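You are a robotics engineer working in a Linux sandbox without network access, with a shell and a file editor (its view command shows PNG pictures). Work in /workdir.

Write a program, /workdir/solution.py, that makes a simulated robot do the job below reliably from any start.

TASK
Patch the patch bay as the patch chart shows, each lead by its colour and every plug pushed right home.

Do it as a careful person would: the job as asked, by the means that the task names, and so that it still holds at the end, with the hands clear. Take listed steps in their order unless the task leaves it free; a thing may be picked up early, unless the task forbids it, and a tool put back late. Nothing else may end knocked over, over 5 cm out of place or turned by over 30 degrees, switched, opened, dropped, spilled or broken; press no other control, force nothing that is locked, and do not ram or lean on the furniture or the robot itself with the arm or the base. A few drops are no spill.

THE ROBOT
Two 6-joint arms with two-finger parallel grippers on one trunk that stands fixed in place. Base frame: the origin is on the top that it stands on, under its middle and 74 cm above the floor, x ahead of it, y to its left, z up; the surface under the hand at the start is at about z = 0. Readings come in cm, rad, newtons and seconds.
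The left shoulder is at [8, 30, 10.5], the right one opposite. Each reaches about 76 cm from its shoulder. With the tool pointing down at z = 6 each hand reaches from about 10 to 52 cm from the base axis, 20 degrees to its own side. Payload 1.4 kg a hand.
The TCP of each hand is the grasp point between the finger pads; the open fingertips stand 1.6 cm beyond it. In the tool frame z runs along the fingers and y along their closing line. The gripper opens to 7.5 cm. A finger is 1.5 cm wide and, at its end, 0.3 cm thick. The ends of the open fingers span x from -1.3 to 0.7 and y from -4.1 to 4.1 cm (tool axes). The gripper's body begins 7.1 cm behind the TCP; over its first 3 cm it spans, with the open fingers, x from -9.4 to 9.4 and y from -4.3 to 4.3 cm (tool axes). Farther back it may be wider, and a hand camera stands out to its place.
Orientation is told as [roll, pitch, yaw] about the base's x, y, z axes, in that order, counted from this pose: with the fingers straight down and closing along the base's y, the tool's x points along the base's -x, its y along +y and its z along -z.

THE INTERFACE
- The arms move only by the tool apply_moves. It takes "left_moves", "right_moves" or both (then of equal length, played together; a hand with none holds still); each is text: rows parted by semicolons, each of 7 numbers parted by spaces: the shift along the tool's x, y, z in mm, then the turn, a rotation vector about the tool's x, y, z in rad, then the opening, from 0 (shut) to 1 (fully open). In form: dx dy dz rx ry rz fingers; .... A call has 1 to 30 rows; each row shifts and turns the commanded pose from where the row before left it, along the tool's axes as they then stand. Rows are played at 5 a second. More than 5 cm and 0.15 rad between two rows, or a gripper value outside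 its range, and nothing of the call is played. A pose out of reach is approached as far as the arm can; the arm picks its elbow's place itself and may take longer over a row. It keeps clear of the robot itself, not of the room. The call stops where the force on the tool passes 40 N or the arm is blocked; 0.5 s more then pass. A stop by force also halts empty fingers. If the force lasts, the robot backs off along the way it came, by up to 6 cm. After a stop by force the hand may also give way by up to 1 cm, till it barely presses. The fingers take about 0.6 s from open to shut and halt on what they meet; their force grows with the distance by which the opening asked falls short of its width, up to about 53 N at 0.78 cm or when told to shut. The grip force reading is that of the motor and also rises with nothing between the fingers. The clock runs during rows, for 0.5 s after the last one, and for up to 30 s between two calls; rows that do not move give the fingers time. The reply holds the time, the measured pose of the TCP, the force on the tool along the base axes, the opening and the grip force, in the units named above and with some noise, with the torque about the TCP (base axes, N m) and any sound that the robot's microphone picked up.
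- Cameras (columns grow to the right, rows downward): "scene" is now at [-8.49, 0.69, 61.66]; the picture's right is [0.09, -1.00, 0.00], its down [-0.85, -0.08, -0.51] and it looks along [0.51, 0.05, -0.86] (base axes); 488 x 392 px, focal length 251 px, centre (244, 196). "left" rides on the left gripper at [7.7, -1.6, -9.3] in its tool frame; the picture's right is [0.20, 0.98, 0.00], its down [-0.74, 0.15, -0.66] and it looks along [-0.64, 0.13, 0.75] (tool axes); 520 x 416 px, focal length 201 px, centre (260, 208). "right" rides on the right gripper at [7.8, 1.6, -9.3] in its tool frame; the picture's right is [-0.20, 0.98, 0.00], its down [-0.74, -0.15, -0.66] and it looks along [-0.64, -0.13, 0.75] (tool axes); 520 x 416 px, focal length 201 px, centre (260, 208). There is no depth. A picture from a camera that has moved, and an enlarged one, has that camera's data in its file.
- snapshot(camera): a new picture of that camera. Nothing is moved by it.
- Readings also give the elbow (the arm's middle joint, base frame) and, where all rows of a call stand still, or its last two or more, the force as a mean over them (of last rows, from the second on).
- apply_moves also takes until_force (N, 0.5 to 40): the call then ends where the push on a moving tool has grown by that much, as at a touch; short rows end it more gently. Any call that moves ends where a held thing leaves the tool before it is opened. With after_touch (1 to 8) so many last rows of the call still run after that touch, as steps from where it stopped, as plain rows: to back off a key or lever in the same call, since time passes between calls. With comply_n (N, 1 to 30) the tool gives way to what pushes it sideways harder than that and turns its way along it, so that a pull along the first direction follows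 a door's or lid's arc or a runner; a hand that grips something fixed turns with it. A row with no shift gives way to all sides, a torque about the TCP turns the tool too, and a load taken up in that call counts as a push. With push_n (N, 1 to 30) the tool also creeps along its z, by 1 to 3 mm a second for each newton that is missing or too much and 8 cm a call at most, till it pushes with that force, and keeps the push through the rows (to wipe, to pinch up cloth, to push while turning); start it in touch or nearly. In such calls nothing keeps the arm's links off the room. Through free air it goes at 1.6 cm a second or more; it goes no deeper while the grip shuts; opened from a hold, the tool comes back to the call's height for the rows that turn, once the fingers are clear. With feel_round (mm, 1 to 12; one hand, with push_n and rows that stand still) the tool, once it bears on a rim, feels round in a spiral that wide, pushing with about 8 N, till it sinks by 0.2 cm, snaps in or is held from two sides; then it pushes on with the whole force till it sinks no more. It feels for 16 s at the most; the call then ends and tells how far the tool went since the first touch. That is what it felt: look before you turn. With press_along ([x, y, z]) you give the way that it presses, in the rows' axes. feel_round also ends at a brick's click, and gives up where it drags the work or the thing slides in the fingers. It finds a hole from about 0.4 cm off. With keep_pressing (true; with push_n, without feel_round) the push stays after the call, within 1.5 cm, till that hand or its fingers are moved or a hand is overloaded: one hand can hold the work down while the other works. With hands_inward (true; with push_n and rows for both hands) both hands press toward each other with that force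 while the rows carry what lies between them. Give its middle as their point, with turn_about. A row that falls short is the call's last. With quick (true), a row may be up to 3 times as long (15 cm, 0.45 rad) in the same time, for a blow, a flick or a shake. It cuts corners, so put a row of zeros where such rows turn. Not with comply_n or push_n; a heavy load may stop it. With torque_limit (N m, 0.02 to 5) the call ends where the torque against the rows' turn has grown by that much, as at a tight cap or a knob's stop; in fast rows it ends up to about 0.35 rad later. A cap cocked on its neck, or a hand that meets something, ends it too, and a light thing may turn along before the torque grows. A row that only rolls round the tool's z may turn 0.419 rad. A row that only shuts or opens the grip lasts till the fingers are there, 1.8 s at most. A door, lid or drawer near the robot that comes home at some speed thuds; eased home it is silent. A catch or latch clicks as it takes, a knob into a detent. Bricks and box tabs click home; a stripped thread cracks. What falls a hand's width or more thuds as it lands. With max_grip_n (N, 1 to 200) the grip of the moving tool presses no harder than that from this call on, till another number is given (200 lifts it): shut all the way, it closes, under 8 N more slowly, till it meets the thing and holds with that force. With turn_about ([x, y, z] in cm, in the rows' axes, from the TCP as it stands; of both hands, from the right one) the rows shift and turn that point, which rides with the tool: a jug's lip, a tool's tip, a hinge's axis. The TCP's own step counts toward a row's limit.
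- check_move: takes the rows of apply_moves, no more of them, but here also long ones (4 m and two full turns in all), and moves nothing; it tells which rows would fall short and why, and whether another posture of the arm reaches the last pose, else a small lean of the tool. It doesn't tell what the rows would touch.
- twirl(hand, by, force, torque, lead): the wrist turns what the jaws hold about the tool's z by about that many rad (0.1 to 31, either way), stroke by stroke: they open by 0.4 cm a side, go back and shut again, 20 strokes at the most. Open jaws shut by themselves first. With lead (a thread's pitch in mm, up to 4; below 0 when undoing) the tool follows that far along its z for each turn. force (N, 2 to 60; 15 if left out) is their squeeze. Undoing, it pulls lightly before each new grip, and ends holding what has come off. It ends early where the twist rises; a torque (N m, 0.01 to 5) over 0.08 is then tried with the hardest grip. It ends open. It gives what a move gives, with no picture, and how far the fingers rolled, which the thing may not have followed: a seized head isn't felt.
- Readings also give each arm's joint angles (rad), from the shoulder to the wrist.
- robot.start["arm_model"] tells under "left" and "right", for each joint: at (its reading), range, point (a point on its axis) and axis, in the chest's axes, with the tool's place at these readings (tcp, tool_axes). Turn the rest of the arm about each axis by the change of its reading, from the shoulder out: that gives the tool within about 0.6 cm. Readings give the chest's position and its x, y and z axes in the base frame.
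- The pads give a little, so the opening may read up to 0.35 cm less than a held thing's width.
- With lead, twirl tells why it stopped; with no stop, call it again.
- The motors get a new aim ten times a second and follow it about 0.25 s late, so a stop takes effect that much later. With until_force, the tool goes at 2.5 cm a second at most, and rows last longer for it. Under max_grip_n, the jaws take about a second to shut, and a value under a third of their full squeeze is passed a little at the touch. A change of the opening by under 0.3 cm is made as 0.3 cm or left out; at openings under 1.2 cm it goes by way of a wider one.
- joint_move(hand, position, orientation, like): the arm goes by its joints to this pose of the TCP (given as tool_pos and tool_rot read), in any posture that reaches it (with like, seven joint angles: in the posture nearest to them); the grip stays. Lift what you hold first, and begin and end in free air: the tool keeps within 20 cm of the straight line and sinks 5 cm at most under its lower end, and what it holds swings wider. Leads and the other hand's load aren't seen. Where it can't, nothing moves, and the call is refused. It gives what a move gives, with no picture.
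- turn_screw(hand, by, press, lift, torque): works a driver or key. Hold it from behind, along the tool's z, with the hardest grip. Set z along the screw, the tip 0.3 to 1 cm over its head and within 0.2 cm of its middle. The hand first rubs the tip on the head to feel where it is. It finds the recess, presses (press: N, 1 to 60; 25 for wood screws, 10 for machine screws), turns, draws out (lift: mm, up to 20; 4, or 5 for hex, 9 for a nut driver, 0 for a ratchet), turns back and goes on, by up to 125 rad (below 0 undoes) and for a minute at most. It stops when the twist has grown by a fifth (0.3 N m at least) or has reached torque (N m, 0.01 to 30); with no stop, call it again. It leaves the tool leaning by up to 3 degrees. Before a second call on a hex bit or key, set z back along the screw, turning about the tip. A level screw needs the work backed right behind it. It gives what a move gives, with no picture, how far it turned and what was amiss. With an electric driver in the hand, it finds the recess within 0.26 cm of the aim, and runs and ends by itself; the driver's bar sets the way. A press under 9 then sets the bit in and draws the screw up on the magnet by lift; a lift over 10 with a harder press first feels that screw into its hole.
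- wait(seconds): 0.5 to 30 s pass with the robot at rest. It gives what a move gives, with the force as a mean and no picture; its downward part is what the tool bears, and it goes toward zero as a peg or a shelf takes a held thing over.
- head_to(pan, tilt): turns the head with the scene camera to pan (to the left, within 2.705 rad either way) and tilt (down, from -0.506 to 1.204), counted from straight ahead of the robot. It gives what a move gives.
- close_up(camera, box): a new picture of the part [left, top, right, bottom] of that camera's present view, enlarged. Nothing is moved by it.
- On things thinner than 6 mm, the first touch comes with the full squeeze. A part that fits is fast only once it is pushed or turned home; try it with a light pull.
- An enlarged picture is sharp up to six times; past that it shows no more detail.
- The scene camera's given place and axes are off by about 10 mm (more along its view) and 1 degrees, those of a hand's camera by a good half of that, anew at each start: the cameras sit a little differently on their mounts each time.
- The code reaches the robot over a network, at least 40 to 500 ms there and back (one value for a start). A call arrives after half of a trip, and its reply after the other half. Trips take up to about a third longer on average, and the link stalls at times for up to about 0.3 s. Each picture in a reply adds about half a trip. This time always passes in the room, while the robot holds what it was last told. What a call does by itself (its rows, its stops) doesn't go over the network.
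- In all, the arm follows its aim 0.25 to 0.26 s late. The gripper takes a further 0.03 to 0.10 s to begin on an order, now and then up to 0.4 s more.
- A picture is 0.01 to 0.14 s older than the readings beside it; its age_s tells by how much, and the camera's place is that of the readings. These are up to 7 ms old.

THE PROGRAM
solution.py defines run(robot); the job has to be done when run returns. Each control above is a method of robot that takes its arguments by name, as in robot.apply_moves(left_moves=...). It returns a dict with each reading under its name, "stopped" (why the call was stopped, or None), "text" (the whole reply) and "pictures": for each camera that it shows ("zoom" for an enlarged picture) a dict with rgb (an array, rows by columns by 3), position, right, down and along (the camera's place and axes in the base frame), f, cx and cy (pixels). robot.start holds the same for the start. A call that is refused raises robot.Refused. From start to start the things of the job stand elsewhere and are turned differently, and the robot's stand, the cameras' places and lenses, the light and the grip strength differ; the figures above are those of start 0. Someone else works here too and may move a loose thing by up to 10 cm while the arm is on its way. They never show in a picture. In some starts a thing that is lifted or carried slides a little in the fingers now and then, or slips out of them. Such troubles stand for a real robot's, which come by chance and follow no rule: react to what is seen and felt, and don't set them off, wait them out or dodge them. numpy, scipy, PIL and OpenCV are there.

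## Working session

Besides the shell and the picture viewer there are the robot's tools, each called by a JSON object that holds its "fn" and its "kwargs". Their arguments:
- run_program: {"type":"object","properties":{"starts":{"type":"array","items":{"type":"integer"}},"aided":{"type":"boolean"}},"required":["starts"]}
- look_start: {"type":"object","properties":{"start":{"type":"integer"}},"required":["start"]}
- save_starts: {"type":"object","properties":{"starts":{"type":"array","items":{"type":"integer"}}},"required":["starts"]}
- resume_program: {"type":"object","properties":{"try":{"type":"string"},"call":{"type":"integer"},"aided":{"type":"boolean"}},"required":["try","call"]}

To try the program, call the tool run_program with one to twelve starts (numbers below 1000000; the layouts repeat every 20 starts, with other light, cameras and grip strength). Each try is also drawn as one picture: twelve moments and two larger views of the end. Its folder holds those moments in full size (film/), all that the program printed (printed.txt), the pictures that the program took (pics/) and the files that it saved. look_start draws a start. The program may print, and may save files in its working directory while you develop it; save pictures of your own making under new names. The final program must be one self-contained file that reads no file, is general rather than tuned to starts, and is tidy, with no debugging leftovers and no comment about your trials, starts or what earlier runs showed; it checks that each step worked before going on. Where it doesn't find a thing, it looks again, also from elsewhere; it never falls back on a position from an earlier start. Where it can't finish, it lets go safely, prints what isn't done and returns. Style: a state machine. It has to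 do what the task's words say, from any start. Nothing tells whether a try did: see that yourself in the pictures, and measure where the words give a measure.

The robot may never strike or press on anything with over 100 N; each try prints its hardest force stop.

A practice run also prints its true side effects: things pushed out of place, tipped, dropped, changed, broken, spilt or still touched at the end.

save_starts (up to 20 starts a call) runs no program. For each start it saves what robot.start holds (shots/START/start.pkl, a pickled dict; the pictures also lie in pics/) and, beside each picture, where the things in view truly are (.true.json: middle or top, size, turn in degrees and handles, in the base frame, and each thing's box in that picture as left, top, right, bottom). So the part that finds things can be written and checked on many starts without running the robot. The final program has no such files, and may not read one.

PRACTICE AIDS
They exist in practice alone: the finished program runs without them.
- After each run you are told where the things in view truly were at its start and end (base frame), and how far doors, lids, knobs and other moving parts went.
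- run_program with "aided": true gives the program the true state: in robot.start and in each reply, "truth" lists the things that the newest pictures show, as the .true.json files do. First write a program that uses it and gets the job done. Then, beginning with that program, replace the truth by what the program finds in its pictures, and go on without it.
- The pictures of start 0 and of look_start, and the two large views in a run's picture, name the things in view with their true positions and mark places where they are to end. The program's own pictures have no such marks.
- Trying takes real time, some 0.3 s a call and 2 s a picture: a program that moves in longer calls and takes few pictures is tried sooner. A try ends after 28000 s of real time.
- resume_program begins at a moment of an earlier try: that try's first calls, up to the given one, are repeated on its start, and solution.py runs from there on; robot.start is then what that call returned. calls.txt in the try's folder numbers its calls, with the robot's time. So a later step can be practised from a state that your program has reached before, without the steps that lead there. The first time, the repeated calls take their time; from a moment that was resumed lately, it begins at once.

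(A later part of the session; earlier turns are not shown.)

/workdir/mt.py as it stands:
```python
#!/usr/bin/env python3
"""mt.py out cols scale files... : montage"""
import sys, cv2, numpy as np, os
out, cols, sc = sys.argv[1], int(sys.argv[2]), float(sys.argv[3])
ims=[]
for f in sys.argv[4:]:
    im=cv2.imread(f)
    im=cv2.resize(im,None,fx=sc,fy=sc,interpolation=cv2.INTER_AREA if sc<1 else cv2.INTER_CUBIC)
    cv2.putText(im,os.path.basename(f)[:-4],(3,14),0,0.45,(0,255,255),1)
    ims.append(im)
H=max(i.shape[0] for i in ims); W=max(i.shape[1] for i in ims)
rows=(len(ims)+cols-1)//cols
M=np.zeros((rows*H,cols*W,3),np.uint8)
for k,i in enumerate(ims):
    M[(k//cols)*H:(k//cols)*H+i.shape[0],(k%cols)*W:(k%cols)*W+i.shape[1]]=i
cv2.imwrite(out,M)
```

```bash
cd /workdir; cat src/g_plan.py
```

```text
# ---------------------------------------------------------------- planning

PIN_GAP, BARREL_GAP, TIGHT_GAP, LOOKING_GAP, LETTING_GAP = 2.2, 2.8, 2.0, 3.5, 2.5
PIN_GRIP = TIP - 0.45                  # where along a plug the TCP stands to take its pin
HOLD = np.array([0.2, 0.0, 0.7])       # the barrel's middle in the hand that plugs it in
HOLD_ANGLE = 30                        # between that hand's fingers and the plug, in degrees
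CABLE = 32.0                           # how far a plug has to go to draw all of its lead along
HELD = Plug(HOLD, np.array([np.sin(np.radians(HOLD_ANGLE)), 0, np.cos(np.radians(HOLD_ANGLE))]), 1.0)
TETHER = 21.0                          # how far a plug can be taken from its lead's other one
# Balls that the robot keeps its hands out of: the arms' feet and the mast.
TRUNK = np.array([(2.9, y, 3.7, 9.8) for y in (30, -30)] + [(0, 0, z, 4.5) for z in range(4, 45, 4)])
Grasp = namedtuple('Grasp', 'cost side pose gap')
Meeting = namedtuple('Meeting', 'give yaw')


@functools.lru_cache(maxsize=None)
def finger_balls(gap):
    """Balls (x, y, z, radius) that fill the two fingers, in the tool's axes."""
    balls = []
    for depth in (0.2, 1.0, 2.0, 3.2, 4.5, 6.0, 7.5):
        radius = min(0.15 + 0.12 * depth, 1.0)
        for x in np.linspace(radius - 0.5 - 0.87 * depth, 0.7 - radius, 2 + int(0.6 * depth)):
            balls += [(x, y * (gap / 2 + radius), FINGER_END - depth, radius) for y in (-1, 1)]
    return np.array(balls)


@functools.lru_cache(maxsize=None)
def body_balls(side):
    """The same for the gripper's rail, its motor and its camera."""
    rail = [(x, y, -8.4, 1.3) for x in (-8.1, -5, -2, 1) for y in (-4.3, -1.5, 1.5, 4.3)]
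    return np.array(rail + [(-4.4, 0, -12.5, 4.0), (5, -side, -11.5, 1.2), (8.6, -1.7 * side, -10.3, 2.4)])


def plug_balls(plug):
    places = [(TIP - 0.3, PIN_RADIUS), (3.0, PIN_RADIUS), (2.0, PIN_RADIUS)]
    places += [(along, BARREL_RADIUS) for along in (1.0, 0.0, -1.0)]
    return np.array([(*(plug.centre + along * plug.axis), radius) for along, radius in places])


def moved_balls(balls, pose):
    return np.column_stack([pose.p + balls[:, :3] @ pose.R.T, balls[:, 3]])


def apart(balls, others):
    return (np.linalg.norm(balls[:, None, :3] - others[:, :3], axis=-1) - balls[:, 3:] - others[:, 3]).min()


class Room:
    """What the hands have to keep clear of."""

    def __init__(self, bay, edges):
        self.bay, self.edges = bay, edges
        self.seated = {}       # colour by jack, as (row, column)
        self.loose = []        # (colour, plug)

    def mouth(self, jack):
        return self.bay.p + self.bay.R @ JACKS[jack]

    def from_bay(self, points):
        beyond = np.abs((points - self.bay.p) @ self.bay.R)[..., :2] - BAY_HALF
        beyond = np.concatenate([beyond, points[..., 2:] - PANEL_Z - 0.1], axis=-1)
        return np.linalg.norm(np.maximum(beyond, 0), axis=-1) + np.minimum(beyond.max(axis=-1), 0)

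    def catch(self, plug):
        """Where a lead that runs straight back from this plug meets the bay, and how far it is under it."""
        line = plug.centre * [1, 1, 0] - np.arange(2, 17.5, 0.5)[:, None] * heading(bearing(plug.axis))
        distances = self.from_bay(line + UP)
        return line[np.argmax(distances <= max(distances.min(), 0))], 0.5 * np.sum(distances < 0.5)

    def space(self, balls):
        """The least distance of these balls from the bay, its plugs and the walls."""
        points = balls[:, :3]
        distances = [self.from_bay(points)] + [np.sign(a) * (a + b * points[:, 0] - points[:, 1]) for a, b in self.edges]
        for jack in self.seated:
            away = points - self.mouth(jack)
            away[:, 2] -= np.clip(away[:, 2], 0, 3.2)
            distances.append(np.linalg.norm(away, axis=1) - BARREL_RADIUS)
        return (np.min(distances, axis=0) - balls[:, 3]).min()

    def clearance(self, side, pose, gap, held=None, floor=-9.0):
        """How near the arm comes to anything; fingers and a held plug may go down to `floor`."""
        elbow, wrist, _ = links(side, joints_for(side, pose))
        ends = finger_balls(round(gap, 1))
        ends = moved_balls(ends if held is None else np.vstack([ends, plug_balls(held)]), pose)
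        body = np.vstack([moved_balls(body_balls(side), pose), [(*elbow, 6.0), (*wrist, 4.5)]])
        shoulder = SHOULDER * [1, side, 1]
        upper_arm = np.linspace(shoulder + SHOULDER_OFFSET * unit((wrist - shoulder) * [1, 1, 0]), elbow, 12)
        robot = np.vstack([np.column_stack([upper_arm, np.full(12, 4.0)]), TRUNK])
        return min(apart(moved_balls(np.array([(7.8, -2.1 * side, -11.2, 2.3), (-3.0, 0, -5.3, 7.4)]), pose), robot),
                   self.space(ends), (ends[:, 2] - ends[:, 3]).min() - floor,
                   self.space(body) - 0.4, (body[:, 2] - body[:, 3]).min() - 2.0)

    def others(self, plug):
        """The loose plugs but that one."""
        return [other for _, other in self.loose if np.linalg.norm(other.centre - plug.centre) > 1.2]

    def crowding(self, pose, gap, others):
        """How near the fingers come to other plugs."""
        return min((apart(moved_balls(finger_balls(round(gap, 1)), pose), plug_balls(other)) for other in others), default=np.inf)


def sweep(side, a, b):
    """Poses along the line from a to b that turn the tool the way its joints can go."""
    qa, qb = joints_for(side, a), joints_for(side, b)
    count = int(np.ceil(max(np.abs(qb - qa).max() / 0.11, np.linalg.norm(b.p - a.p) / 3.0,
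                            np.linalg.norm(rotvec(a.R.T @ b.R)) / 0.11, 1)))
    poses = []
    for share in np.arange(1, count) / count:
        arc = links(side, qa + share * (qb - qa))[2]
        line = eased(side, Pose(a.p + share * (b.p - a.p), arc.R))
        poses.append(line if leeway(joints_for(side, line)) > 0 else arc)
    return poses + [b]


def route(room, side, start, goal, gap, held=None):
    """The lowest way to a pose that keeps clear: up, across and down."""
    def clearance(pose):
        return room.clearance(side, pose, gap, held, floor=1.0)

    wanted = min(1.5, clearance(start) - 0.2, clearance(goal) - 0.2)
    best = (-np.inf, None)
    for level in (0, 7, 9, 11, 13, 15.5, 18, 21, 25):
        if 0 < level < min(start.p[2], goal.p[2]):
            continue
        up, down = (eased(side, shifted(pose, UP * (level - pose.p[2]))) if level > pose.p[2] else pose
                    for pose in (start, goal))
        across = sweep(side, up, down)
        poses = sweep(side, start, up) * (up is not start) + across + sweep(side, down, goal) * (down is not goal)
        least = min(clearance(pose) for pose in poses)
        if least >= wanted and min(clearance(pose) for pose in across[len(across) // 2:][:1]) >= min(1.5, wanted + 1):
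            return poses
        if least > best[0] + 0.2:
            best = (least, poses)
    return best[1]


def parked(side):
    return Pose(np.array([26.0, 30.0 * side, 32.0]), tool_axes(0, 65))


def across_plug(plug, along, ahead, pitch, roll):
    """The tool's pose with the fingertips just past a lying plug's axis, `along` cm from the barrel's middle.

    The camera is on the pin's side if `ahead` is 1, and on the cable's side if it is -1.
    """
    x = ahead * plug.axis
    z = unit(x * x[2] - UP)
    axes = turn(np.radians(roll) * x) @ np.column_stack([x, np.cross(z, x), z]) @ turn([0, -np.radians(pitch), 0])
    return Pose(plug.centre + along * plug.axis - 0.9 * axes[:, 2], axes)


def best_grasp(room, plug, sides, by_pin, least=0.2):
    """The best way to take a lying plug by its pin, or else by its barrel; None if there is none."""
    if by_pin:
        ways = itertools.product([PIN_GAP], [PIN_GRIP], [1], (0, 6, -6, -12), (0, 10, -10, 20, -20))
    else:
        ways = itertools.product((BARREL_GAP, TIGHT_GAP), [0.3], (1, -1), range(-30, 31, 15), (0, 17, -17))
    others, found = room.others(plug), []
    for gap, *way in ways:
        pose = across_plug(plug, *way)
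        above = shifted(pose, -2.5 * pose.R[:, 2])
        for side in sides:
            free = min(leeway(joints_for(side, pose)), leeway(joints_for(side, above)))
            if free < 0.04:
                continue
            # The fingertips touch the panel to take a plug from it, and may graze the wall to get in behind a barrel.
            low = shifted(pose, UP * 1.2 * (plug.centre[2] > PANEL_Z))
            clear = min(room.clearance(side, low, gap), room.clearance(side, above, gap) + 0.4, room.crowding(pose, gap, others) + 0.5)
            if not by_pin and room.from_bay(pose.p) < 3:
                clear += 0.8
            if clear > least:
                cost = (0.03 * (abs(way[2]) + abs(way[3])) + 0.4 * (gap == TIGHT_GAP) - 4 * min(free, 0.25)
                        - 1.5 * min(clear, 1.6) + 0.02 * flat_distance(pose.p, SHOULDER * [1, side, 1]))
                found.append(Grasp(cost, side, pose, gap))
    return min(found, key=lambda grasp: grasp.cost, default=None)


def way_out(room, side, start, held, catch):
    """Poses that draw a lead out from where it is caught under the bay, as low and as far as the arm can."""
    plug, best = placed(held, start), (-np.inf, [start])
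    for swing, rise in itertools.product(range(-75, 76, 15), (0, 0.25, 0.5, 0.8)):
        way = heading(bearing(plug.axis) + swing)
        outward = room.from_bay(catch + 5 * way + UP) - room.from_bay(catch + UP)
        if outward < 1.5:
            continue
        path, end = [start], catch + plug.centre[2] * UP + CABLE * unit(way + rise * UP)
        for pose in steps(start, shifted(start, end - plug.centre), 1.8, 1):
            wanted = bearing((pose.p - catch) @ about_z(bearing(plug.axis)))
            axes = about_z(np.clip(wanted, -6 * len(path), 6 * len(path))) @ start.R
            pose = eased(side, Pose(pose.p, axes))
            if (pose.R[:, 2] @ axes[:, 2] < 0.9 or leeway(joints_for(side, pose)) < 0.04 or not 6 < pose.p[0] < 46
                    or abs(pose.p[1]) > max(30, abs(start.p[1])) or room.clearance(side, pose, 1.3, held) < min(0.4 * len(path), 1.5)):
                break
            path.append(pose)
        merit = np.linalg.norm(path[-1].p - catch) - 0.03 * abs(swing) - 5 * rise + 0.8 * outward
        best = max(best, (merit, path), key=lambda item: item[0])
    return best[1]


def resting_pose(room, side, pose, held, pickers, anchor, reach):
    """Where a hand can lay its plug down so that one of the pickers can take its pin; None if nowhere."""
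    now = placed(held, pose)
    others = room.others(now)
    spots = np.mgrid[16:42:2.0, -36:37:2.0, 0.7:1].reshape(3, -1).T
    costs = 0.1 * np.linalg.norm(spots - now.centre, axis=1) + np.maximum(7 - room.from_bay(spots), 0)
    costs += np.maximum(21 - np.hypot(spots[:, 0] - SHOULDER[0], np.abs(spots[:, 1]) - SHOULDER[1]), 0)
    for other in others:
        costs += np.maximum(6 - np.linalg.norm(spots - other.centre - other.axis, axis=1), 0)
    costs += 0.8 * np.maximum(np.linalg.norm((spots - anchor)[:, :2], axis=1) - reach, 0)
    turns = sorted(range(-170, 180, 20), key=abs)
    ways = sorted((cost + 0.008 * abs(a), k, a) for k, cost in enumerate(costs) if cost < costs.min() + 6 for a in turns)
    slope = np.degrees(np.arctan2(held.axis[2], abs(held.axis[0]))) * np.sign(held.axis[0])
    for _, k, angle in ways[:3000]:
        lying = Plug(spots[k], heading(bearing(now.axis) + angle), 1.0)
        pick = across_plug(lying, PIN_GRIP, 1, 0, 0)
        if not any(leeway(joints_for(s, pick)) > 0.2 and room.clearance(s, pick, PIN_GAP) > 3 for s in pickers):
            continue
        for pitch in sorted(range(-30, 31, 10), key=lambda a: abs(a + slope))[:3]:
            axes = tool_axes(bearing(-np.sign(held.axis[0]) * lying.axis), pitch)
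            lay = Pose(lying.centre - axes @ held.centre, axes)
            balls = moved_balls(np.vstack([finger_balls(1.3), plug_balls(held)]), lay)
            lay = shifted(lay, UP * (0.25 - (balls[:, 2] - balls[:, 3]).min()))
            if (min(leeway(joints_for(side, shifted(lay, UP * z))) for z in (0, 2.5)) > 0.06
                    and room.clearance(side, lay, BARREL_GAP, held) > 1 and room.crowding(lay, BARREL_GAP, others) > 0.5):
                return lay
    return None


def barrel_hold(plug, yaw, angle=HOLD_ANGLE):
    """The pose in which a hand that comes along a bearing holds an upright plug for plugging it in."""
    level = unit(heading(yaw) - plug.axis * (heading(yaw) @ plug.axis))
    cos, sin = np.cos(np.radians(angle)), np.sin(np.radians(angle))
    x, z = sin * plug.axis - cos * level, cos * plug.axis + sin * level
    axes = np.column_stack([x, np.cross(z, x), z])
    return Pose(plug.centre - axes @ HOLD, axes)


def stand_off(hold, distance):
    """A pose from which the open fingers come sideways onto an upright barrel."""
    return shifted(hold, distance * hold.R @ unit([0.77, 0, -0.64]))


def backed_off(pose):
    return shifted(pose, pose.R @ [1.0, 0, -7.0])


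def meeting(room, side, held, mouth, tether):
    """Where a hand that holds a pin offers the plug, and along which bearing the other hand comes."""
    lean = np.degrees(np.arctan2(held.axis[2], held.axis[0]))
    ways = []
    for x, y, z, swing in itertools.product(range(16, 31, 2), range(-6, 7, 3), (12, 13.5, 15, 17, 19), (0, -12, 12)):
        place = np.array([x, y, z], float)
        cost = 0.3 * z + 0.06 * abs(x - 22) + 0.04 * abs(swing) + 0.08 * abs(y - mouth[1])
        if tether is not None:
            cost += 0.5 * max(np.linalg.norm(place - tether) - TETHER + 3, 0)
        ways.append((cost, Meeting(Pose(place, tool_axes(swing - 90 * side, 75 - lean)), swing + 85 * side)))
    for _, way in sorted(ways, key=lambda item: item[0]):
        hold = barrel_hold(placed(held, way.give), way.yaw)
        poses = [(side, way.give), (side, backed_off(way.give)), (-side, hold), (-side, stand_off(hold, 5))]
        if all(leeway(joints_for(s, pose)) > 0.15 and room.clearance(s, pose, LOOKING_GAP) > 1.8 for s, pose in poses):
            return way
    raise Setback('there is no room to hand the plug over')


def over_jack(panel, jack, held, yaw, height):
    """The tool's pose that has the held plug square to the panel, its tip at a height over a jack."""
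    level = unit(UP - held.axis * held.axis[2])
    across = heading(yaw) @ panel.R.T
    axes = (np.column_stack([-panel.R[:, 2], across, np.cross(across, panel.R[:, 2])])
            @ np.array([held.axis, level, np.cross(held.axis, level)]))
    return Pose(panel.p + panel.R @ (JACKS[jack] + height * UP) - axes @ (held.centre + TIP * held.axis), axes)


def plugging_way(room, arm, jack, held=HELD):
    """How well a hand reaches and sees a jack, and the bearing, counted on the bay, along which it does."""
    mouth = room.mouth(jack)
    empty = np.array([room.mouth(other) for other in np.ndindex(2, 6) if other not in room.seated])

    def merit(yaw):
        home, over, high = (over_jack(room.bay, jack, held, yaw, height) for height in (-PIN_LENGTH, 0.7, 4.0))
        free = min(leeway(joints_for(arm.side, pose)) for pose in (home, high))
        view = arm.lens.placed(over)
        sight = np.linspace(mouth, view.eye, 12)[2:8]
        unhidden = min((flat_distance(point, room.mouth(other)) for point in sight for other in room.seated), default=2.0)
        return (10 * min(free, 0.35) - 10 * (free < 0.04) + 2 * min(room.clearance(arm.side, home, LETTING_GAP), 1.2)
                + 0.25 * min(view.shows(empty, 20).sum(), 7) + 1.5 * min(unhidden, 1.6) - 0.01 * abs(yaw + 15 * arm.side))

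    return max((merit(yaw), yaw) for yaw in range(-55, 56, 5))
```

```bash
cd /workdir; cat src/h_eyes.py; cat v/dev.py; cat sm.py
```

```text
# ---------------------------------------------------------------- looking

HEAD_TILT = 0.95
ALL_ROUND = heading(np.arange(0, 360, 7.5))
FINGER_TIP = np.array([0.45, 0.12, FINGER_END])     # the corner that the camera sees, beyond half the gap


def level_pose(pose):
    return Pose(np.array([*pose.p[:2], PANEL_Z]), about_z(bearing(pose.R[:, 0])))


def fan(axis, about, degrees):
    return turn(np.radians(degrees)[:, None] * about) @ axis


class Head:
    """The scene camera, set level by the bay's panel."""

    def __init__(self, link, tilt):
        self.link = link
        link.robot.head_to(pan=0.0, tilt=tilt)
        picture = link.picture('scene')
        self.tone = white_balance(picture)
        self.lens = View(picture, self.tone)
        self.shift, self.rotation = np.zeros(3), np.eye(3)

    def look(self, points=None, margin=0, pixels=None):
        if points is not None:
            pixels = self.lens.project(points)
        box = None if pixels is None else zoom_box(self.lens, pixels, margin)
        return View(self.link.picture('scene', box), self.tone).move(self.shift, self.rotation)

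    def look_at_bay(self, bay):
        corners = np.array([[x, y, 0] for x in (-9, 9) for y in (-16, 16)])
        return self.look(bay.p + corners @ bay.R.T)

    def find_bay(self, print_, patches, last=None):
        """The panel's pose and the view that shows it."""
        for anew in (last is None, True):
            if anew:
                poses = [Pose(np.array([32, 0, PANEL_Z]), about_z(a)) for a in range(-45, 46, 3)]
                last = search_panel(self.look(), print_, poses, 16)[0]
            view = self.look_at_bay(last)
            poses = [Pose(last.p, about_z(a) @ last.R) for a in (-3, 0, 3)]
            panel, worth = locate_panel(view, print_, poses, 6, (2, 0.03), patches)
            note('scene bay', panel.p, round(bearing(panel.R[:, 0]), 1), round(worth, 1))  #DBG
            if worth > 6:
                return panel, view
        raise Setback("the bay isn't in view")

    def set_level(self, panel):
        self.rotation = turn_onto(panel.R[:, 2], UP)
        middle = self.lens.eye + self.rotation @ (panel.p - self.lens.eye)
        self.shift = UP * (PANEL_Z - middle[2])
        self.lens.move(self.shift, self.rotation)
        return level_pose(Pose(middle, self.rotation @ panel.R))

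    def read_chart(self):
        middle = chart_middle(self.lens)
        for half in (70, 95, 55):
            found = read_chart(self.look(pixels=[middle + [15, 0]], margin=np.array([half, 1])))
            if found:
                return found[0]
        raise Setback("the chart can't be read")


def lying_plugs(view, room, colour, near=None, reach=np.inf):
    """Plugs of a colour that lie on the table or on the bay, in a view."""
    def hidden(points, height):
        """Whether the line of sight to these points passes through a plugged-in plug or the bay."""
        behind = np.zeros(len(points), bool)
        for z in np.arange(height + 0.5, 11.1, 1.0):
            on_way = points + (view.eye - points) * ((z - points[:, 2:]) / (view.eye[2] - points[:, 2:]))
            behind |= room.from_bay(on_way) < -1.0
            for jack, plugged in room.seated.items():
                if plugged == colour and z > PANEL_Z:
                    behind |= np.linalg.norm((on_way - room.mouth(jack))[:, :2], axis=1) < 1.4
        return behind

    found = []
    for height in (BARREL_RADIUS, PANEL_Z + BARREL_RADIUS):
        def allowed(points):
            off = room.from_bay(points * [1, 1, 0] + PANEL_Z * UP)
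            fits = (off > -0.05) & (points[:, 0] > 4) & (points[:, 0] < 54) if height < PANEL_Z else off < 0.01
            if near is not None:
                fits &= np.linalg.norm((points - near)[:, :2], axis=1) < reach
            return fits & ~hidden(points, height)

        anchor = np.array([*(room.bay.p if near is None else near)[:2], height])
        found += find_plugs(view, colour, anchor, UP, ALL_ROUND, allowed)
    return best_apart(found)


def best_apart(plugs):
    """The plugs by their score, without those that repeat a better one."""
    kept = []
    for plug in sorted(plugs, key=lambda plug: -plug.score):
        if all(flat_distance(plug.centre, other.centre) > 1.3 for other in kept):
            kept.append(plug)
    return kept


def calibrate(arm):
    """Finds where the hand's camera really sits, by where it shows the fingertips at two openings."""
    views, tips = [], []
    for gap in (STROKE, 2.5):
        arm.grip(gap)
        views.append(arm.look([FINGER_TIP * [1, 0, 1]], 5.0))
        tips.append([FINGER_TIP * [1, y, 1] + [0, y * arm.gap / 2, 0] for y in (-1, 1)])
    down = unit(views[0].project(FINGER_TIP - [0.5, 0, 1]) - views[0].project(FINGER_TIP))
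    seen = [(view, tip, pixel) for view, other, pair in zip(views, views[::-1], tips)
            for tip, pixel in zip(pair, finger_tips(view, other, down))]
    mark(views[1], 'fingers', points=[p for _, _, p in seen])  #DBG
    if len(seen) < 4:
        return False
    fit = least_squares(lambda x: np.concatenate([view.project(tip - x) - pixel for view, tip, pixel in seen]),
                        np.zeros(3), loss='soft_l1')
    note('mount', arm.hand, fit.x, fit.fun)  #DBG
    if np.abs(fit.fun).max() > 5 or np.linalg.norm(fit.x) > 2.5:
        return False
    arm.mount = arm.mount + fit.x
    return True


def closest_fit(view, colour, guess, normal, axes, reach, apart):
    """The plug that a close view shows best near a guess; None if there is none."""
    found = find_plugs(view, colour, guess.centre, normal, axes,
                       lambda points: np.linalg.norm(points - guess.centre, axis=1) < reach, 0.15, apart)[:3]
    like = view.likeness(colour)
    fits = [fit_plug(view, like, plug, (0.8, 0.25)) for plug in found]
    fits = [plug._replace(score=plug.score * rough.score ** 0.3) for plug, rough in zip(fits, found)]
    best = max(fits, key=lambda plug: plug.score - 0.08 * np.linalg.norm(plug.centre - guess.centre), default=None)
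    note('sight', [round(p.score, 2) for p in found], best and (best.score, best.centre - guess.centre, best.axis))  #DBG
    if best is None or best.score <= 0.35: mark(view, 'none', fits, guess=guess, colour=colour)  #DBG
    return best if best is not None and best.score > 0.35 else None


def rest_height(axes):
    """How high the barrel's middle is when a plug with that axis rests on its barrel or on its tip."""
    return np.maximum(BARREL_RADIUS + BARREL_HALF * np.abs(axes[..., 2]), PIN_RADIUS - TIP * axes[..., 2])


def match_lying(view, colour, guess, reach):
    """The pose of a plug near a guess in a close view. Its cable may hold its rear up."""
    floor = PANEL_Z * (guess.centre[2] > PANEL_Z)

    def unlikely(centres, axes):
        return 0.02 * (centres[:, 2] - floor - rest_height(axes)) ** 2 + 0.05 * np.abs(axes[:, 2]) + 0.2 * np.maximum(axes[:, 2], 0)

    level = fan(heading(bearing(guess.axis)), UP, np.arange(-42, 43, 6))
    found = find_plugs(view, colour, guess.centre, UP, np.vstack([level, unit(level - 0.35 * UP), -level]),
                       lambda points: np.linalg.norm(points - guess.centre, axis=1) < reach, 0.15, 0.3)
    like, fits = view.likeness(colour), []
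    for rough, slope, ahead, lift in itertools.product(found[:2], (0, 0.2, 0.5), (0, 0.5), (-0.3, 0.7)):
        axis = unit(heading(bearing(rough.axis)) - slope * UP)
        centre = view.on_plane(view.project(rough.centre + ahead * rough.axis), UP * (floor + rest_height(axis) + lift))
        if rough.score > 0.6 * found[0].score:
            fits.append(match_plug(view, like, Plug(centre, axis, 0.0), unlikely))
    best = max(fits, key=lambda plug: plug.score - 0.03 * flat_distance(plug.centre, guess.centre), default=None)
    note('lying', [round(p.score, 2) for p in fits], best and (best.centre, best.axis))  #DBG
    mark(view, 'lying', [best] if best else [], guess=guess, colour=colour)  #DBG
    if best is None or best.score < 0.4:
        return None
    return best._replace(centre=np.array([*best.centre[:2], floor + rest_height(best.axis)]))


def sight_lying(arm, colour, guess):
    """A lying plug's pose from a hand's close look."""
    expected = within(guess, arm.pose)
    return match_lying(arm.look([expected.centre + 1.2 * expected.axis], 4.2).placed(arm.pose), colour, guess, 2.4)


def sight_offered(arm, colour, guess, reach):
    """The pose of the plug that the other hand holds up, from a hand's close look."""
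    pose = arm.pose
    view = arm.look([within(guess, pose).centre], reach + 2.4).placed(pose)
    normal = unit(guess.centre - view.eye)
    aside = unit(np.cross(normal, guess.axis))
    axes = np.vstack([fan(guess.axis, normal, np.arange(-36, 37, 6)) @ turn(lean * aside).T for lean in (-0.35, 0, 0.35)])
    plug = closest_fit(view, colour, guess, normal, axes, reach, 0)
    if plug is not None: mark(view, 'offer', [plug], guess=guess, colour=colour); note('offer', *within(plug, pose)[:2])  #DBG
    return plug


class Held:
    """The plug in the hand that plugs it in, in that tool's axes, as its camera shows it."""

    def __init__(self, arm, colour, plug):
        self.arm, self.colour, self.plug, self.views = arm, colour, plug, []
        self.seen = False      # whether the last look showed it

    @property
    def root(self):
        return self.plug.centre + BARREL_HALF * self.plug.axis

    @property
    def tip(self):
        return self.plug.centre + TIP * self.plug.axis

    def follow(self, view):
        """Finds the barrel's front again, which may have moved in the fingers."""
        like = view.likeness(self.colour)
        guesses = [self.plug._replace(centre=self.plug.centre + d * self.plug.axis) for d in (0, -0.5, 0.5, -1.0, 1.0)]
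        fits = [fit_plug(view, like, guesses[0], (0.3, 0.03), (0.25, 0.12, 0.08), True)]
        if fits[0].score < 0.85:
            fits += [fit_plug(view, like, guess, (0.4, 0.08), held=True) for guess in guesses]
        fit = max(fits, key=lambda plug: plug.score)
        self.seen = fit.score > 0.45
        if not self.seen:
            mark(view, 'lost', [fit], guess=self.plug, colour=self.colour); note('follow lost', fit.score)  #DBG
            return
        shift = fit.centre + BARREL_HALF * fit.axis - self.root
        moved = np.linalg.norm(np.cross(shift, unit(self.root - view.eye))) > 0.08
        note('follow', round(fit.score, 2), shift, 'MOVED' * int(moved))  #DBG
        if moved:
            self.plug, self.views = fit, []

    def measure(self):
        """Looks closely at the plug while its tip is in free air."""
        if not 0.9 < self.arm.gap < 1.6:
            raise Setback(f'the {self.colour} plug has left the fingers')
        view = self.arm.look([self.root + 0.9 * self.plug.axis], 2.6)
        self.follow(view)
        if not self.seen:
            return
        self.views.append(view)
        like = view.likeness(self.colour)
        plug = fit_plug(view, like, self.plug, (0.5, 0.03), (0.12, 0.08), True)
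        plug = aim_at_tip(self.views, plug, 0.11)
        plug = fit_plug(view, like, plug, (0.5, 0.003), (0.08,), True)
        self.plug = aim_at_tip(self.views, plug, 0.03)
        mark(view, 'held', [self.plug], colour=self.colour)  #DBG
        note('held', self.plug.centre, np.degrees([np.arctan2(*self.plug.axis[[0, 2]]), self.plug.axis[1]]), 'tip', self.tip, round(self.plug.score, 2))  #DBG


class Target:
    """A jack as the plugging hand's camera shows it.

    The hand is turned a few degrees from its readings; `skew` is that turn, found by the level panel.
    """

    def __init__(self, arm, room, print_, jack):
        self.arm, self.room, self.print_, self.jack = arm, room, print_, jack
        self.panel, self.skew = room.bay, np.eye(3)

    @property
    def mouth(self):
        return self.panel.p + self.panel.R @ JACKS[self.jack]

    @property
    def hand(self):
        pose = self.arm.pose
        return Pose(pose.p, self.skew @ pose.R)

    def offset(self, point):
        """Where a point of the tool is, from the jack's mouth."""
        return self.hand.p + self.hand.R @ point - self.mouth

    def pose(self, plug, yaw, height, aside=0.0):
        """The pose to ask of the arm for the plug's tip to stand at that height over the jack."""
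        pose = over_jack(self.panel, self.jack, plug, yaw, height)
        return Pose(pose.p + aside, self.skew.T @ pose.R)

    def adopt(self, panel, hand):
        upright = turn_onto(panel.R[:, 2], UP)
        self.skew = upright @ self.skew
        self.panel = Pose(hand.p + upright @ (panel.p - hand.p), upright @ panel.R)

    def search(self):
        """Finds the panel in the whole picture, though the bay may have been moved. Tells whether it did."""
        hand = self.hand
        view = self.arm.look().placed(hand)
        found = []
        for reach, yaws in ((3, (-4, 0, 4)), (13, range(-20, 21, 5))):
            turns = [turn(np.radians(angles)) for angles in itertools.product((-4, 0, 4), (-4, 0, 4), yaws)]
            poses = [Pose(hand.p + Q @ (self.panel.p - hand.p), Q @ self.panel.R) for Q in turns]
            found.append(locate_panel(view, self.print_, poses, reach, (1.0, 0.06)))
            best = max(found, key=lambda fit: fit[1])[0]
            found += [fit_panel(view, self.print_, JACK_PATCHES + LABEL_PATCHES, shifted(best, y * best.R[:, 1]), (1, 0.03))
                      for y in (-8, -4, 4, 8)]
            found.sort(key=lambda fit: -fit[1])
            panel, worth = found[0]
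            rival = max([w for other, w in found if np.linalg.norm(other.p - panel.p) > 2], default=0)
            note('search', reach, round(worth, 1), round(rival, 1), panel.p - self.panel.p, np.degrees(rotvec(panel.R @ self.panel.R.T)))  #DBG
            if worth > 4.5 and worth > rival + 0.8:
                mark(view, 'panel', panel=panel)  #DBG
                self.adopt(panel, hand)
                return True
        mark(view, 'nopanel', panel=panel)  #DBG
        return False

    def look(self, held=None):
        """A look at the jack and a plug at it. Tells whether the panel is about where it was thought to be."""
        hand = self.hand
        inward = self.panel.p + self.panel.R @ (JACKS[self.jack] * [0, 0.7, 0])
        spots = (np.array([self.mouth, inward]) - hand.p) @ hand.R
        close = self.arm.look([*spots, HOLD + HELD.axis], 3.0)
        if held is not None:
            held.follow(close)
        patches = JACK_PATCHES + LABEL_PATCHES
        fits = [fit_panel(close.placed(hand), self.print_, patches, self.panel, (0.5, 0.015))]
        if fits[0][1] < 4:
            fits.append(fit_panel(self.arm.look().placed(hand), self.print_, patches, self.panel, (0.5, 0.015)))
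        panel, worth = max(fits, key=lambda fit: fit[1])
        shift = np.linalg.norm(panel.p + panel.R @ JACKS[self.jack] - self.mouth)
        found = worth > 1.4 and shift < 0.3 * worth
        if found:
            self.adopt(panel, hand)
        mark(close.placed(self.hand), 'jack', [placed(held.plug, self.hand)] if held else [], self.panel, self.mouth, colour=held and held.colour)  #DBG
        note('jack', found, round(worth, 1), round(shift, 2), *(('tip', self.offset(held.tip), 'root', self.offset(held.root)) if held else ()), 'skew', np.degrees(rotvec(self.skew)))  #DBG
        return found


import glob,json,sys,time,pickle,os
for f in sorted(glob.glob('/workdir/src/[a-y]_*.py')): exec(compile(open(f).read(),f,'exec'))
np.set_printoptions(precision=2,suppress=True,linewidth=200)
def load(path):
    path=path[:-4] if path.endswith('.png') else path
    d=json.load(open(path+'.json')); d['rgb']=cv2.imread(path+'.png')[:,:,::-1].copy(); return d
def bgr(v,g=1.0): return np.clip(v.rgb[:,:,::-1]*g,0,255).astype(np.uint8).copy()
def ip(p): return tuple(int(round(x*16)) for x in p)
def draw(im,v,p,col=(255,255,0),txt=True):
    for pr in (BARREL,PIN):
        c,_=outline(v,pr,p.centre,p.axis); cv2.polylines(im,[np.round(c*16).astype(np.int32)],True,col,1,cv2.LINE_AA,4)
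    if txt: cv2.putText(im,'%.2f'%p.score,tuple(int(x) for x in v.project(p.centre)+8),0,0.4,col,1)
def mont(ims,cols,out='/workdir/v/a.png',sc=1):
    H=max(i.shape[0] for i in ims); W=max(i.shape[1] for i in ims); rows=-(-len(ims)//cols); M=np.zeros((rows*H,cols*W,3),np.uint8)
    for k,i in enumerate(ims): M[k//cols*H:k//cols*H+i.shape[0],k%cols*W:k%cols*W+i.shape[1]]=i if i.ndim==3 else i[...,None]
    cv2.imwrite(out,cv2.resize(M,None,fx=sc,fy=sc,interpolation=cv2.INTER_AREA))
def marked(path):
    d=pickle.load(open(glob.glob(path+'*.pkl')[0],'rb')); v=View(d,d['tone'])
    d['plugs']=[Plug(*p) for p in d['plugs']]; d['panel']=d['panel'] and Pose(*d['panel'])
    return v,d
#!/usr/bin/env python3
"""one-line-per-pick summary of logs"""
import sys,glob,re
for d in sorted(glob.glob('/workdir/runs/%s_start*'%sys.argv[1])):
    try: L=open(d+'/log.txt').read().split('\n')
    except Exception: print(d,'no log'); continue
    print('##',d.split('/')[-1]); cur=''; pic=0; ok=0
    for l in L:
        w=l.split()
        if l.startswith('  pic'): pic=int(w[1])
        elif l.startswith('====='):
            if w[1]=='APPROACH':
                if cur: print(cur)
                cur=' t%.0f #%d %s%s%s'%(float(w[-1]),pic+1,w[2][0],w[3][1:],w[4][:-1])
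            elif w[1] in('FREE','SHIFT','HAND_OVER','ENTER','PRESS','REGRIP','RESEAT','SEARCH'): cur+=' '+w[1][:2]+w[1][2]*(w[1][0]=='R')
        elif l.startswith('SETBACK'): cur+=' !!#%d '%pic+l[8:100]
        elif l.startswith('free'): cur+='(%s)'%w[-1]
        elif l.startswith('press'): cur+=' %s%s:%s'%(w[1],'s'*('snap' in l),w[-1])
        elif l.startswith('released'): cur+=' OK '+w[1]; ok+=1
        elif l.startswith('jack') and cur.rstrip('.').endswith('EN'): cur+='.'
        elif l.startswith('NOTE'): cur+=' <'+l[5:]+'>'
    print(cur); print(' seated',ok)
```

```bash
cd /workdir; python3 sm.py 031; ls runs/031_start0 | head -5; ls runs/031_start0/*.jpg | sed 's/.*\///' | tr '\n' ' ' | cut -c1-3500
```

```text
## 031_start0
 t12 #6 b10 FR(1.45) SH
 t49 #11 b10 FR(0.68) SH
 t83 #16 y14 HA EN... PR 14:2.12 18s:3.28 OK 3.27
 t152 #35 y02 HA EN... PR 14:2.07 18s:3.28 OK 3.28
 t220 #55 r12 HA EN... PR 14:1.92 18:2.67 22:2.74 24:2.77 26:2.79 26:3.02 OK 1.81
 t302 #77 b10 !!#79 PICK the left arm didn't get there: stopped in row 2 (left hand): the force on the tool pass
 t331 #83 g11 HA EN.... PR 14:2.18 18s:3.17 OK 3.29
 t398 #102 w13 HA !!#104 HAND_OVER the white plug isn't standing in the left hand
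 t446 #108 w13 HA !!#113 HAND_OVER the white plug isn't standing in the left hand
 t502 #117 w13 HA !!#122 HAND_OVER the right hand hasn't got the white plug: its fingers are 1.74 cm apart
 t568 #126 b10 HA EN... PR 14:2.31 18s:3.16 OK 2.83
 t649 #150 b01 HA EN.... PR 14:2.09 18s:3.18 OK 3.35
 t716 #169 w13 HA !!#172 HAND_OVER the white plug isn't standing in the right hand
 seated 6
## 031_start1
 t14 #6 y14 FR(0.69) SH
 t55 #11 b10 HA EN.... PR 14:2.06 18s:3.09 OK 3.08
 t133 #30 b01 HA EN... PR 14:1.91 18s:3.03 OK 3.06
 t213 #50 r12 HA EN... PR 14:1.95 18s:3.01 OK 3.02
 t288 #68 r00 HA EN...... PR 14:2.01 18:2.72 22s:3.14 OK 3.15
 t388 #93 y14 HA !!#94 HAND_OVER the left arm didn't get there: stopped in row 8 (left hand): the arm was blocked; 
 t435 #98 g11 HA EN........ PR 14:2.00 18s:3.08 OK 3.33
 t529 #122 w13 HA !!#127 HAND_OVER the right hand hasn't got the white plug: its fingers are 0.53 cm apart <recover park the left arm didn't get there: stopped in row 15 (>
 t594 #131 w13 HA !!#132 HAND_OVER the left arm didn't get there: stopped in row 7 (left hand): the arm was blocked; 
 t646 #136 g04 !!#136 PICK the green plug lies where the right hand cannot take it
 t666 #140 w13 !!#139 APPROACH the left arm didn't get there: stopped in row 6 (left hand): the arm was blocked (f <recover back_off the left arm didn't get there: stopped in row 4 (l>
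 t684 #143 y14 HA !!#144 HAND_OVER the left arm didn't get there: stopped in row 9 (left hand): the arm was blocked (
 seated 5
## 031_start10
 t12 #6 g11 HA EN... PR 14:2.09 18s:3.12 OK 3.12
 t85 #25 g04 HA EN.... PR 14:0.84 18:0.85 22:0.84 24:0.83 26:0.84 26:0.84 REG PR 14:1.86 18:3.84 22:4.03 24:4.03 26:4.03 26:4.03 REG !!#64 REGRIP the left hand hasn't got the green plug: its fingers are 0.47 cm apart RES REG !!#69 REGRIP the left hand hasn't got the green plug: its fingers are 0.0 cm apart RES REG !!#74 REGRIP the left hand hasn't got the green plug: its fingers are 0.0 cm apart RES REG !!#79 REGRIP the left hand hasn't got the green plug: its fingers are 0.0 cm apart RES REG !!#84 REGRIP the right hand hasn't got the green plug: its fingers are 0.0 cm apart RES REG !!#89 REGRIP the right hand hasn't got the green plug: its fingers are 0.0 cm apart
 seated 1
## 031_start13
 t12 #6 r12 HA EN... PR 14:1.99 18s:3.06 OK 3.06
 t81 #25 b10 HA EN... PR 14:2.54 !!#37 PRESS the right arm didn't get there: stopped in row 3 (right hand): the force on the tool p RES REG PR 14:3.09 18:3.16 22:3.26 OK 3.22
 t170 #50 b01 HA EN... PR 14:2.05 18s:3.22 OK 3.21
 t237 #71 y14 HA EN... PR 14:2.08 18s:3.17 OK 3.14
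 t301 #90 y02 !!#92 PICK the yellow plug lies where the left hand cannot take it
 t332 #96 y02 SH
 t362 #101 y02 HA EN... PR 14:1.98 18s:3.07 OK 3.07
 t425 #120 g11 HA EN... PR 14:1.99 18s:3.16 OK 3.14
 t488 #139 w13 HA !!#140 HAND_OVER the left arm didn't get there: out of reach
 t519 #144 w13 HA !!#146 HAND_OVER the white plug isn't standing in the left hand
 t565 #150 w13 HA !!#153 HAND_OVER the white plug isn't standing in the left hand
 t616 #157 w13 !!#158 PICK the left arm didn't get there: stopped in row 8 (left hand): the force on the tool pass
 seated 6
calls.txt
film
film.png
log.txt
m001_fingers.jpg
m001_fingers.jpg m002_fingers.jpg m003_bay.jpg m004_survey.jpg m005_survey.jpg m006_hover.jpg m007_lying.jpg m008_bay.jpg m009_survey.jpg m010_survey.jpg m011_hover.jpg m012_lying.jpg m013_bay.jpg m014_survey.jpg m015_survey.jpg m016_hover.jpg m017_lying.jpg m018_offer.jpg m019_offer.jpg m020_offer.jpg m021_offer.jpg m022_held.jpg m023_held.jpg m024_panel.jpg m025_held.jpg m026_jack.jpg m027_jack.jpg m028_jack.jpg m029_jack.jpg m030_jack.jpg m031_jack.jpg m032_bay.jpg m033_survey.jpg m034_survey.jpg m035_hover.jpg m036_lying.jpg m037_lying.jpg m038_offer.jpg m039_offer.jpg m040_offer.jpg m041_offer.jpg m042_held.jpg m043_held.jpg m044_panel.jpg m045_held.jpg m046_jack.jpg m047_jack.jpg m048_jack.jpg m049_jack.jpg m050_jack.jpg m051_jack.jpg m052_bay.jpg m053_survey.jpg m054_survey.jpg m055_hover.jpg m056_lying.jpg m057_offer.jpg m058_offer.jpg m059_offer.jpg m060_held.jpg m061_held.jpg m062_panel.jpg m063_held.jpg m064_jack.jpg m065_jack.jpg m066_jack.jpg m067_jack.jpg m068_jack.jpg m069_jack.jpg m070_jack.jpg m071_jack.jpg m072_jack.jpg m073_jack.jpg m074_bay.jpg m075_survey.jpg m076_survey.jpg m077_hover.jpg m078_lying.jpg m079_lying.jpg m080_bay.jpg m081_survey.jpg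 m082_survey.jpg m083_hover.jpg m084_lying.jpg m085_offer.jpg m086_offer.jpg m087_offer.jpg m088_held.jpg m089_held.jpg m090_panel.jpg m091_held.jpg m092_jack.jpg m093_jack.jpg m094_jack.jpg m095_jack.jpg m096_jack.jpg m097_jack.jpg m098_jack.jpg m099_bay.jpg m100_survey.jpg m101_survey.jpg m102_hover.jpg m103_lying.jpg m104_none.jpg m105_bay.jpg m106_survey.jpg m107_survey.jpg m108_hover.jpg m109_lying.jpg m110_offer.jpg m111_offer.jpg m112_offer.jpg m113_none.jpg m114_bay.jpg m115_survey.jpg m116_survey.jpg m117_hover.jpg m118_lying.jpg m119_offer.jpg m120_offer.jpg m121_offer.jpg m122_offer.jpg m123_bay.jpg m124_survey.jpg m125_survey.jpg m126_hover.jpg m127_lying.jpg m128_lying.jpg m129_offer.jpg m130_offer.jpg m131_offer.jpg m132_offer.jpg m133_held.jpg m134_held.jpg m135_nopanel.jpg m136_held.jpg m137_nopanel.jpg m138_held.jpg m139_panel.jpg m140_held.jpg m141_jack.jpg m142_jack.jpg m143_jack.jpg m144_jack.jpg m145_jack.jpg m146_jack.jpg m147_bay.jpg m148_survey.jpg m149_survey.jpg m150_hover.jpg m151_lying.jpg m152_offer.jpg m153_offer.jpg m154_offer.jpg m155_held.jpg m156_held.jpg m157_panel.jpg m158_held.jpg m159_jack.jpg m160_jack.jpg m161_jack.jpg m162_jack.jpg m163_jack.jpg m164_jack.jpg m165_jack.jpg m166_bay.jpg m167_survey.jpg m168_survey.jpg m169_hover.jpg m170_lying.jpg m171_offer.jpg m172_none.jpg 
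```

```bash
cd /workdir; rm -f v/a.png; R=runs/031_start0; python3 mt.py v/a.png 4 0.9 $R/m103*.jpg $R/m104*.jpg $R/m110*.jpg $R/m111*.jpg $R/m112*.jpg $R/m113*.jpg $R/m119*.jpg $R/m120*.jpg $R/m121*.jpg $R/m122*.jpg $R/m171*.jpg $R/m172*.jpg
```

```text
(no output)
```

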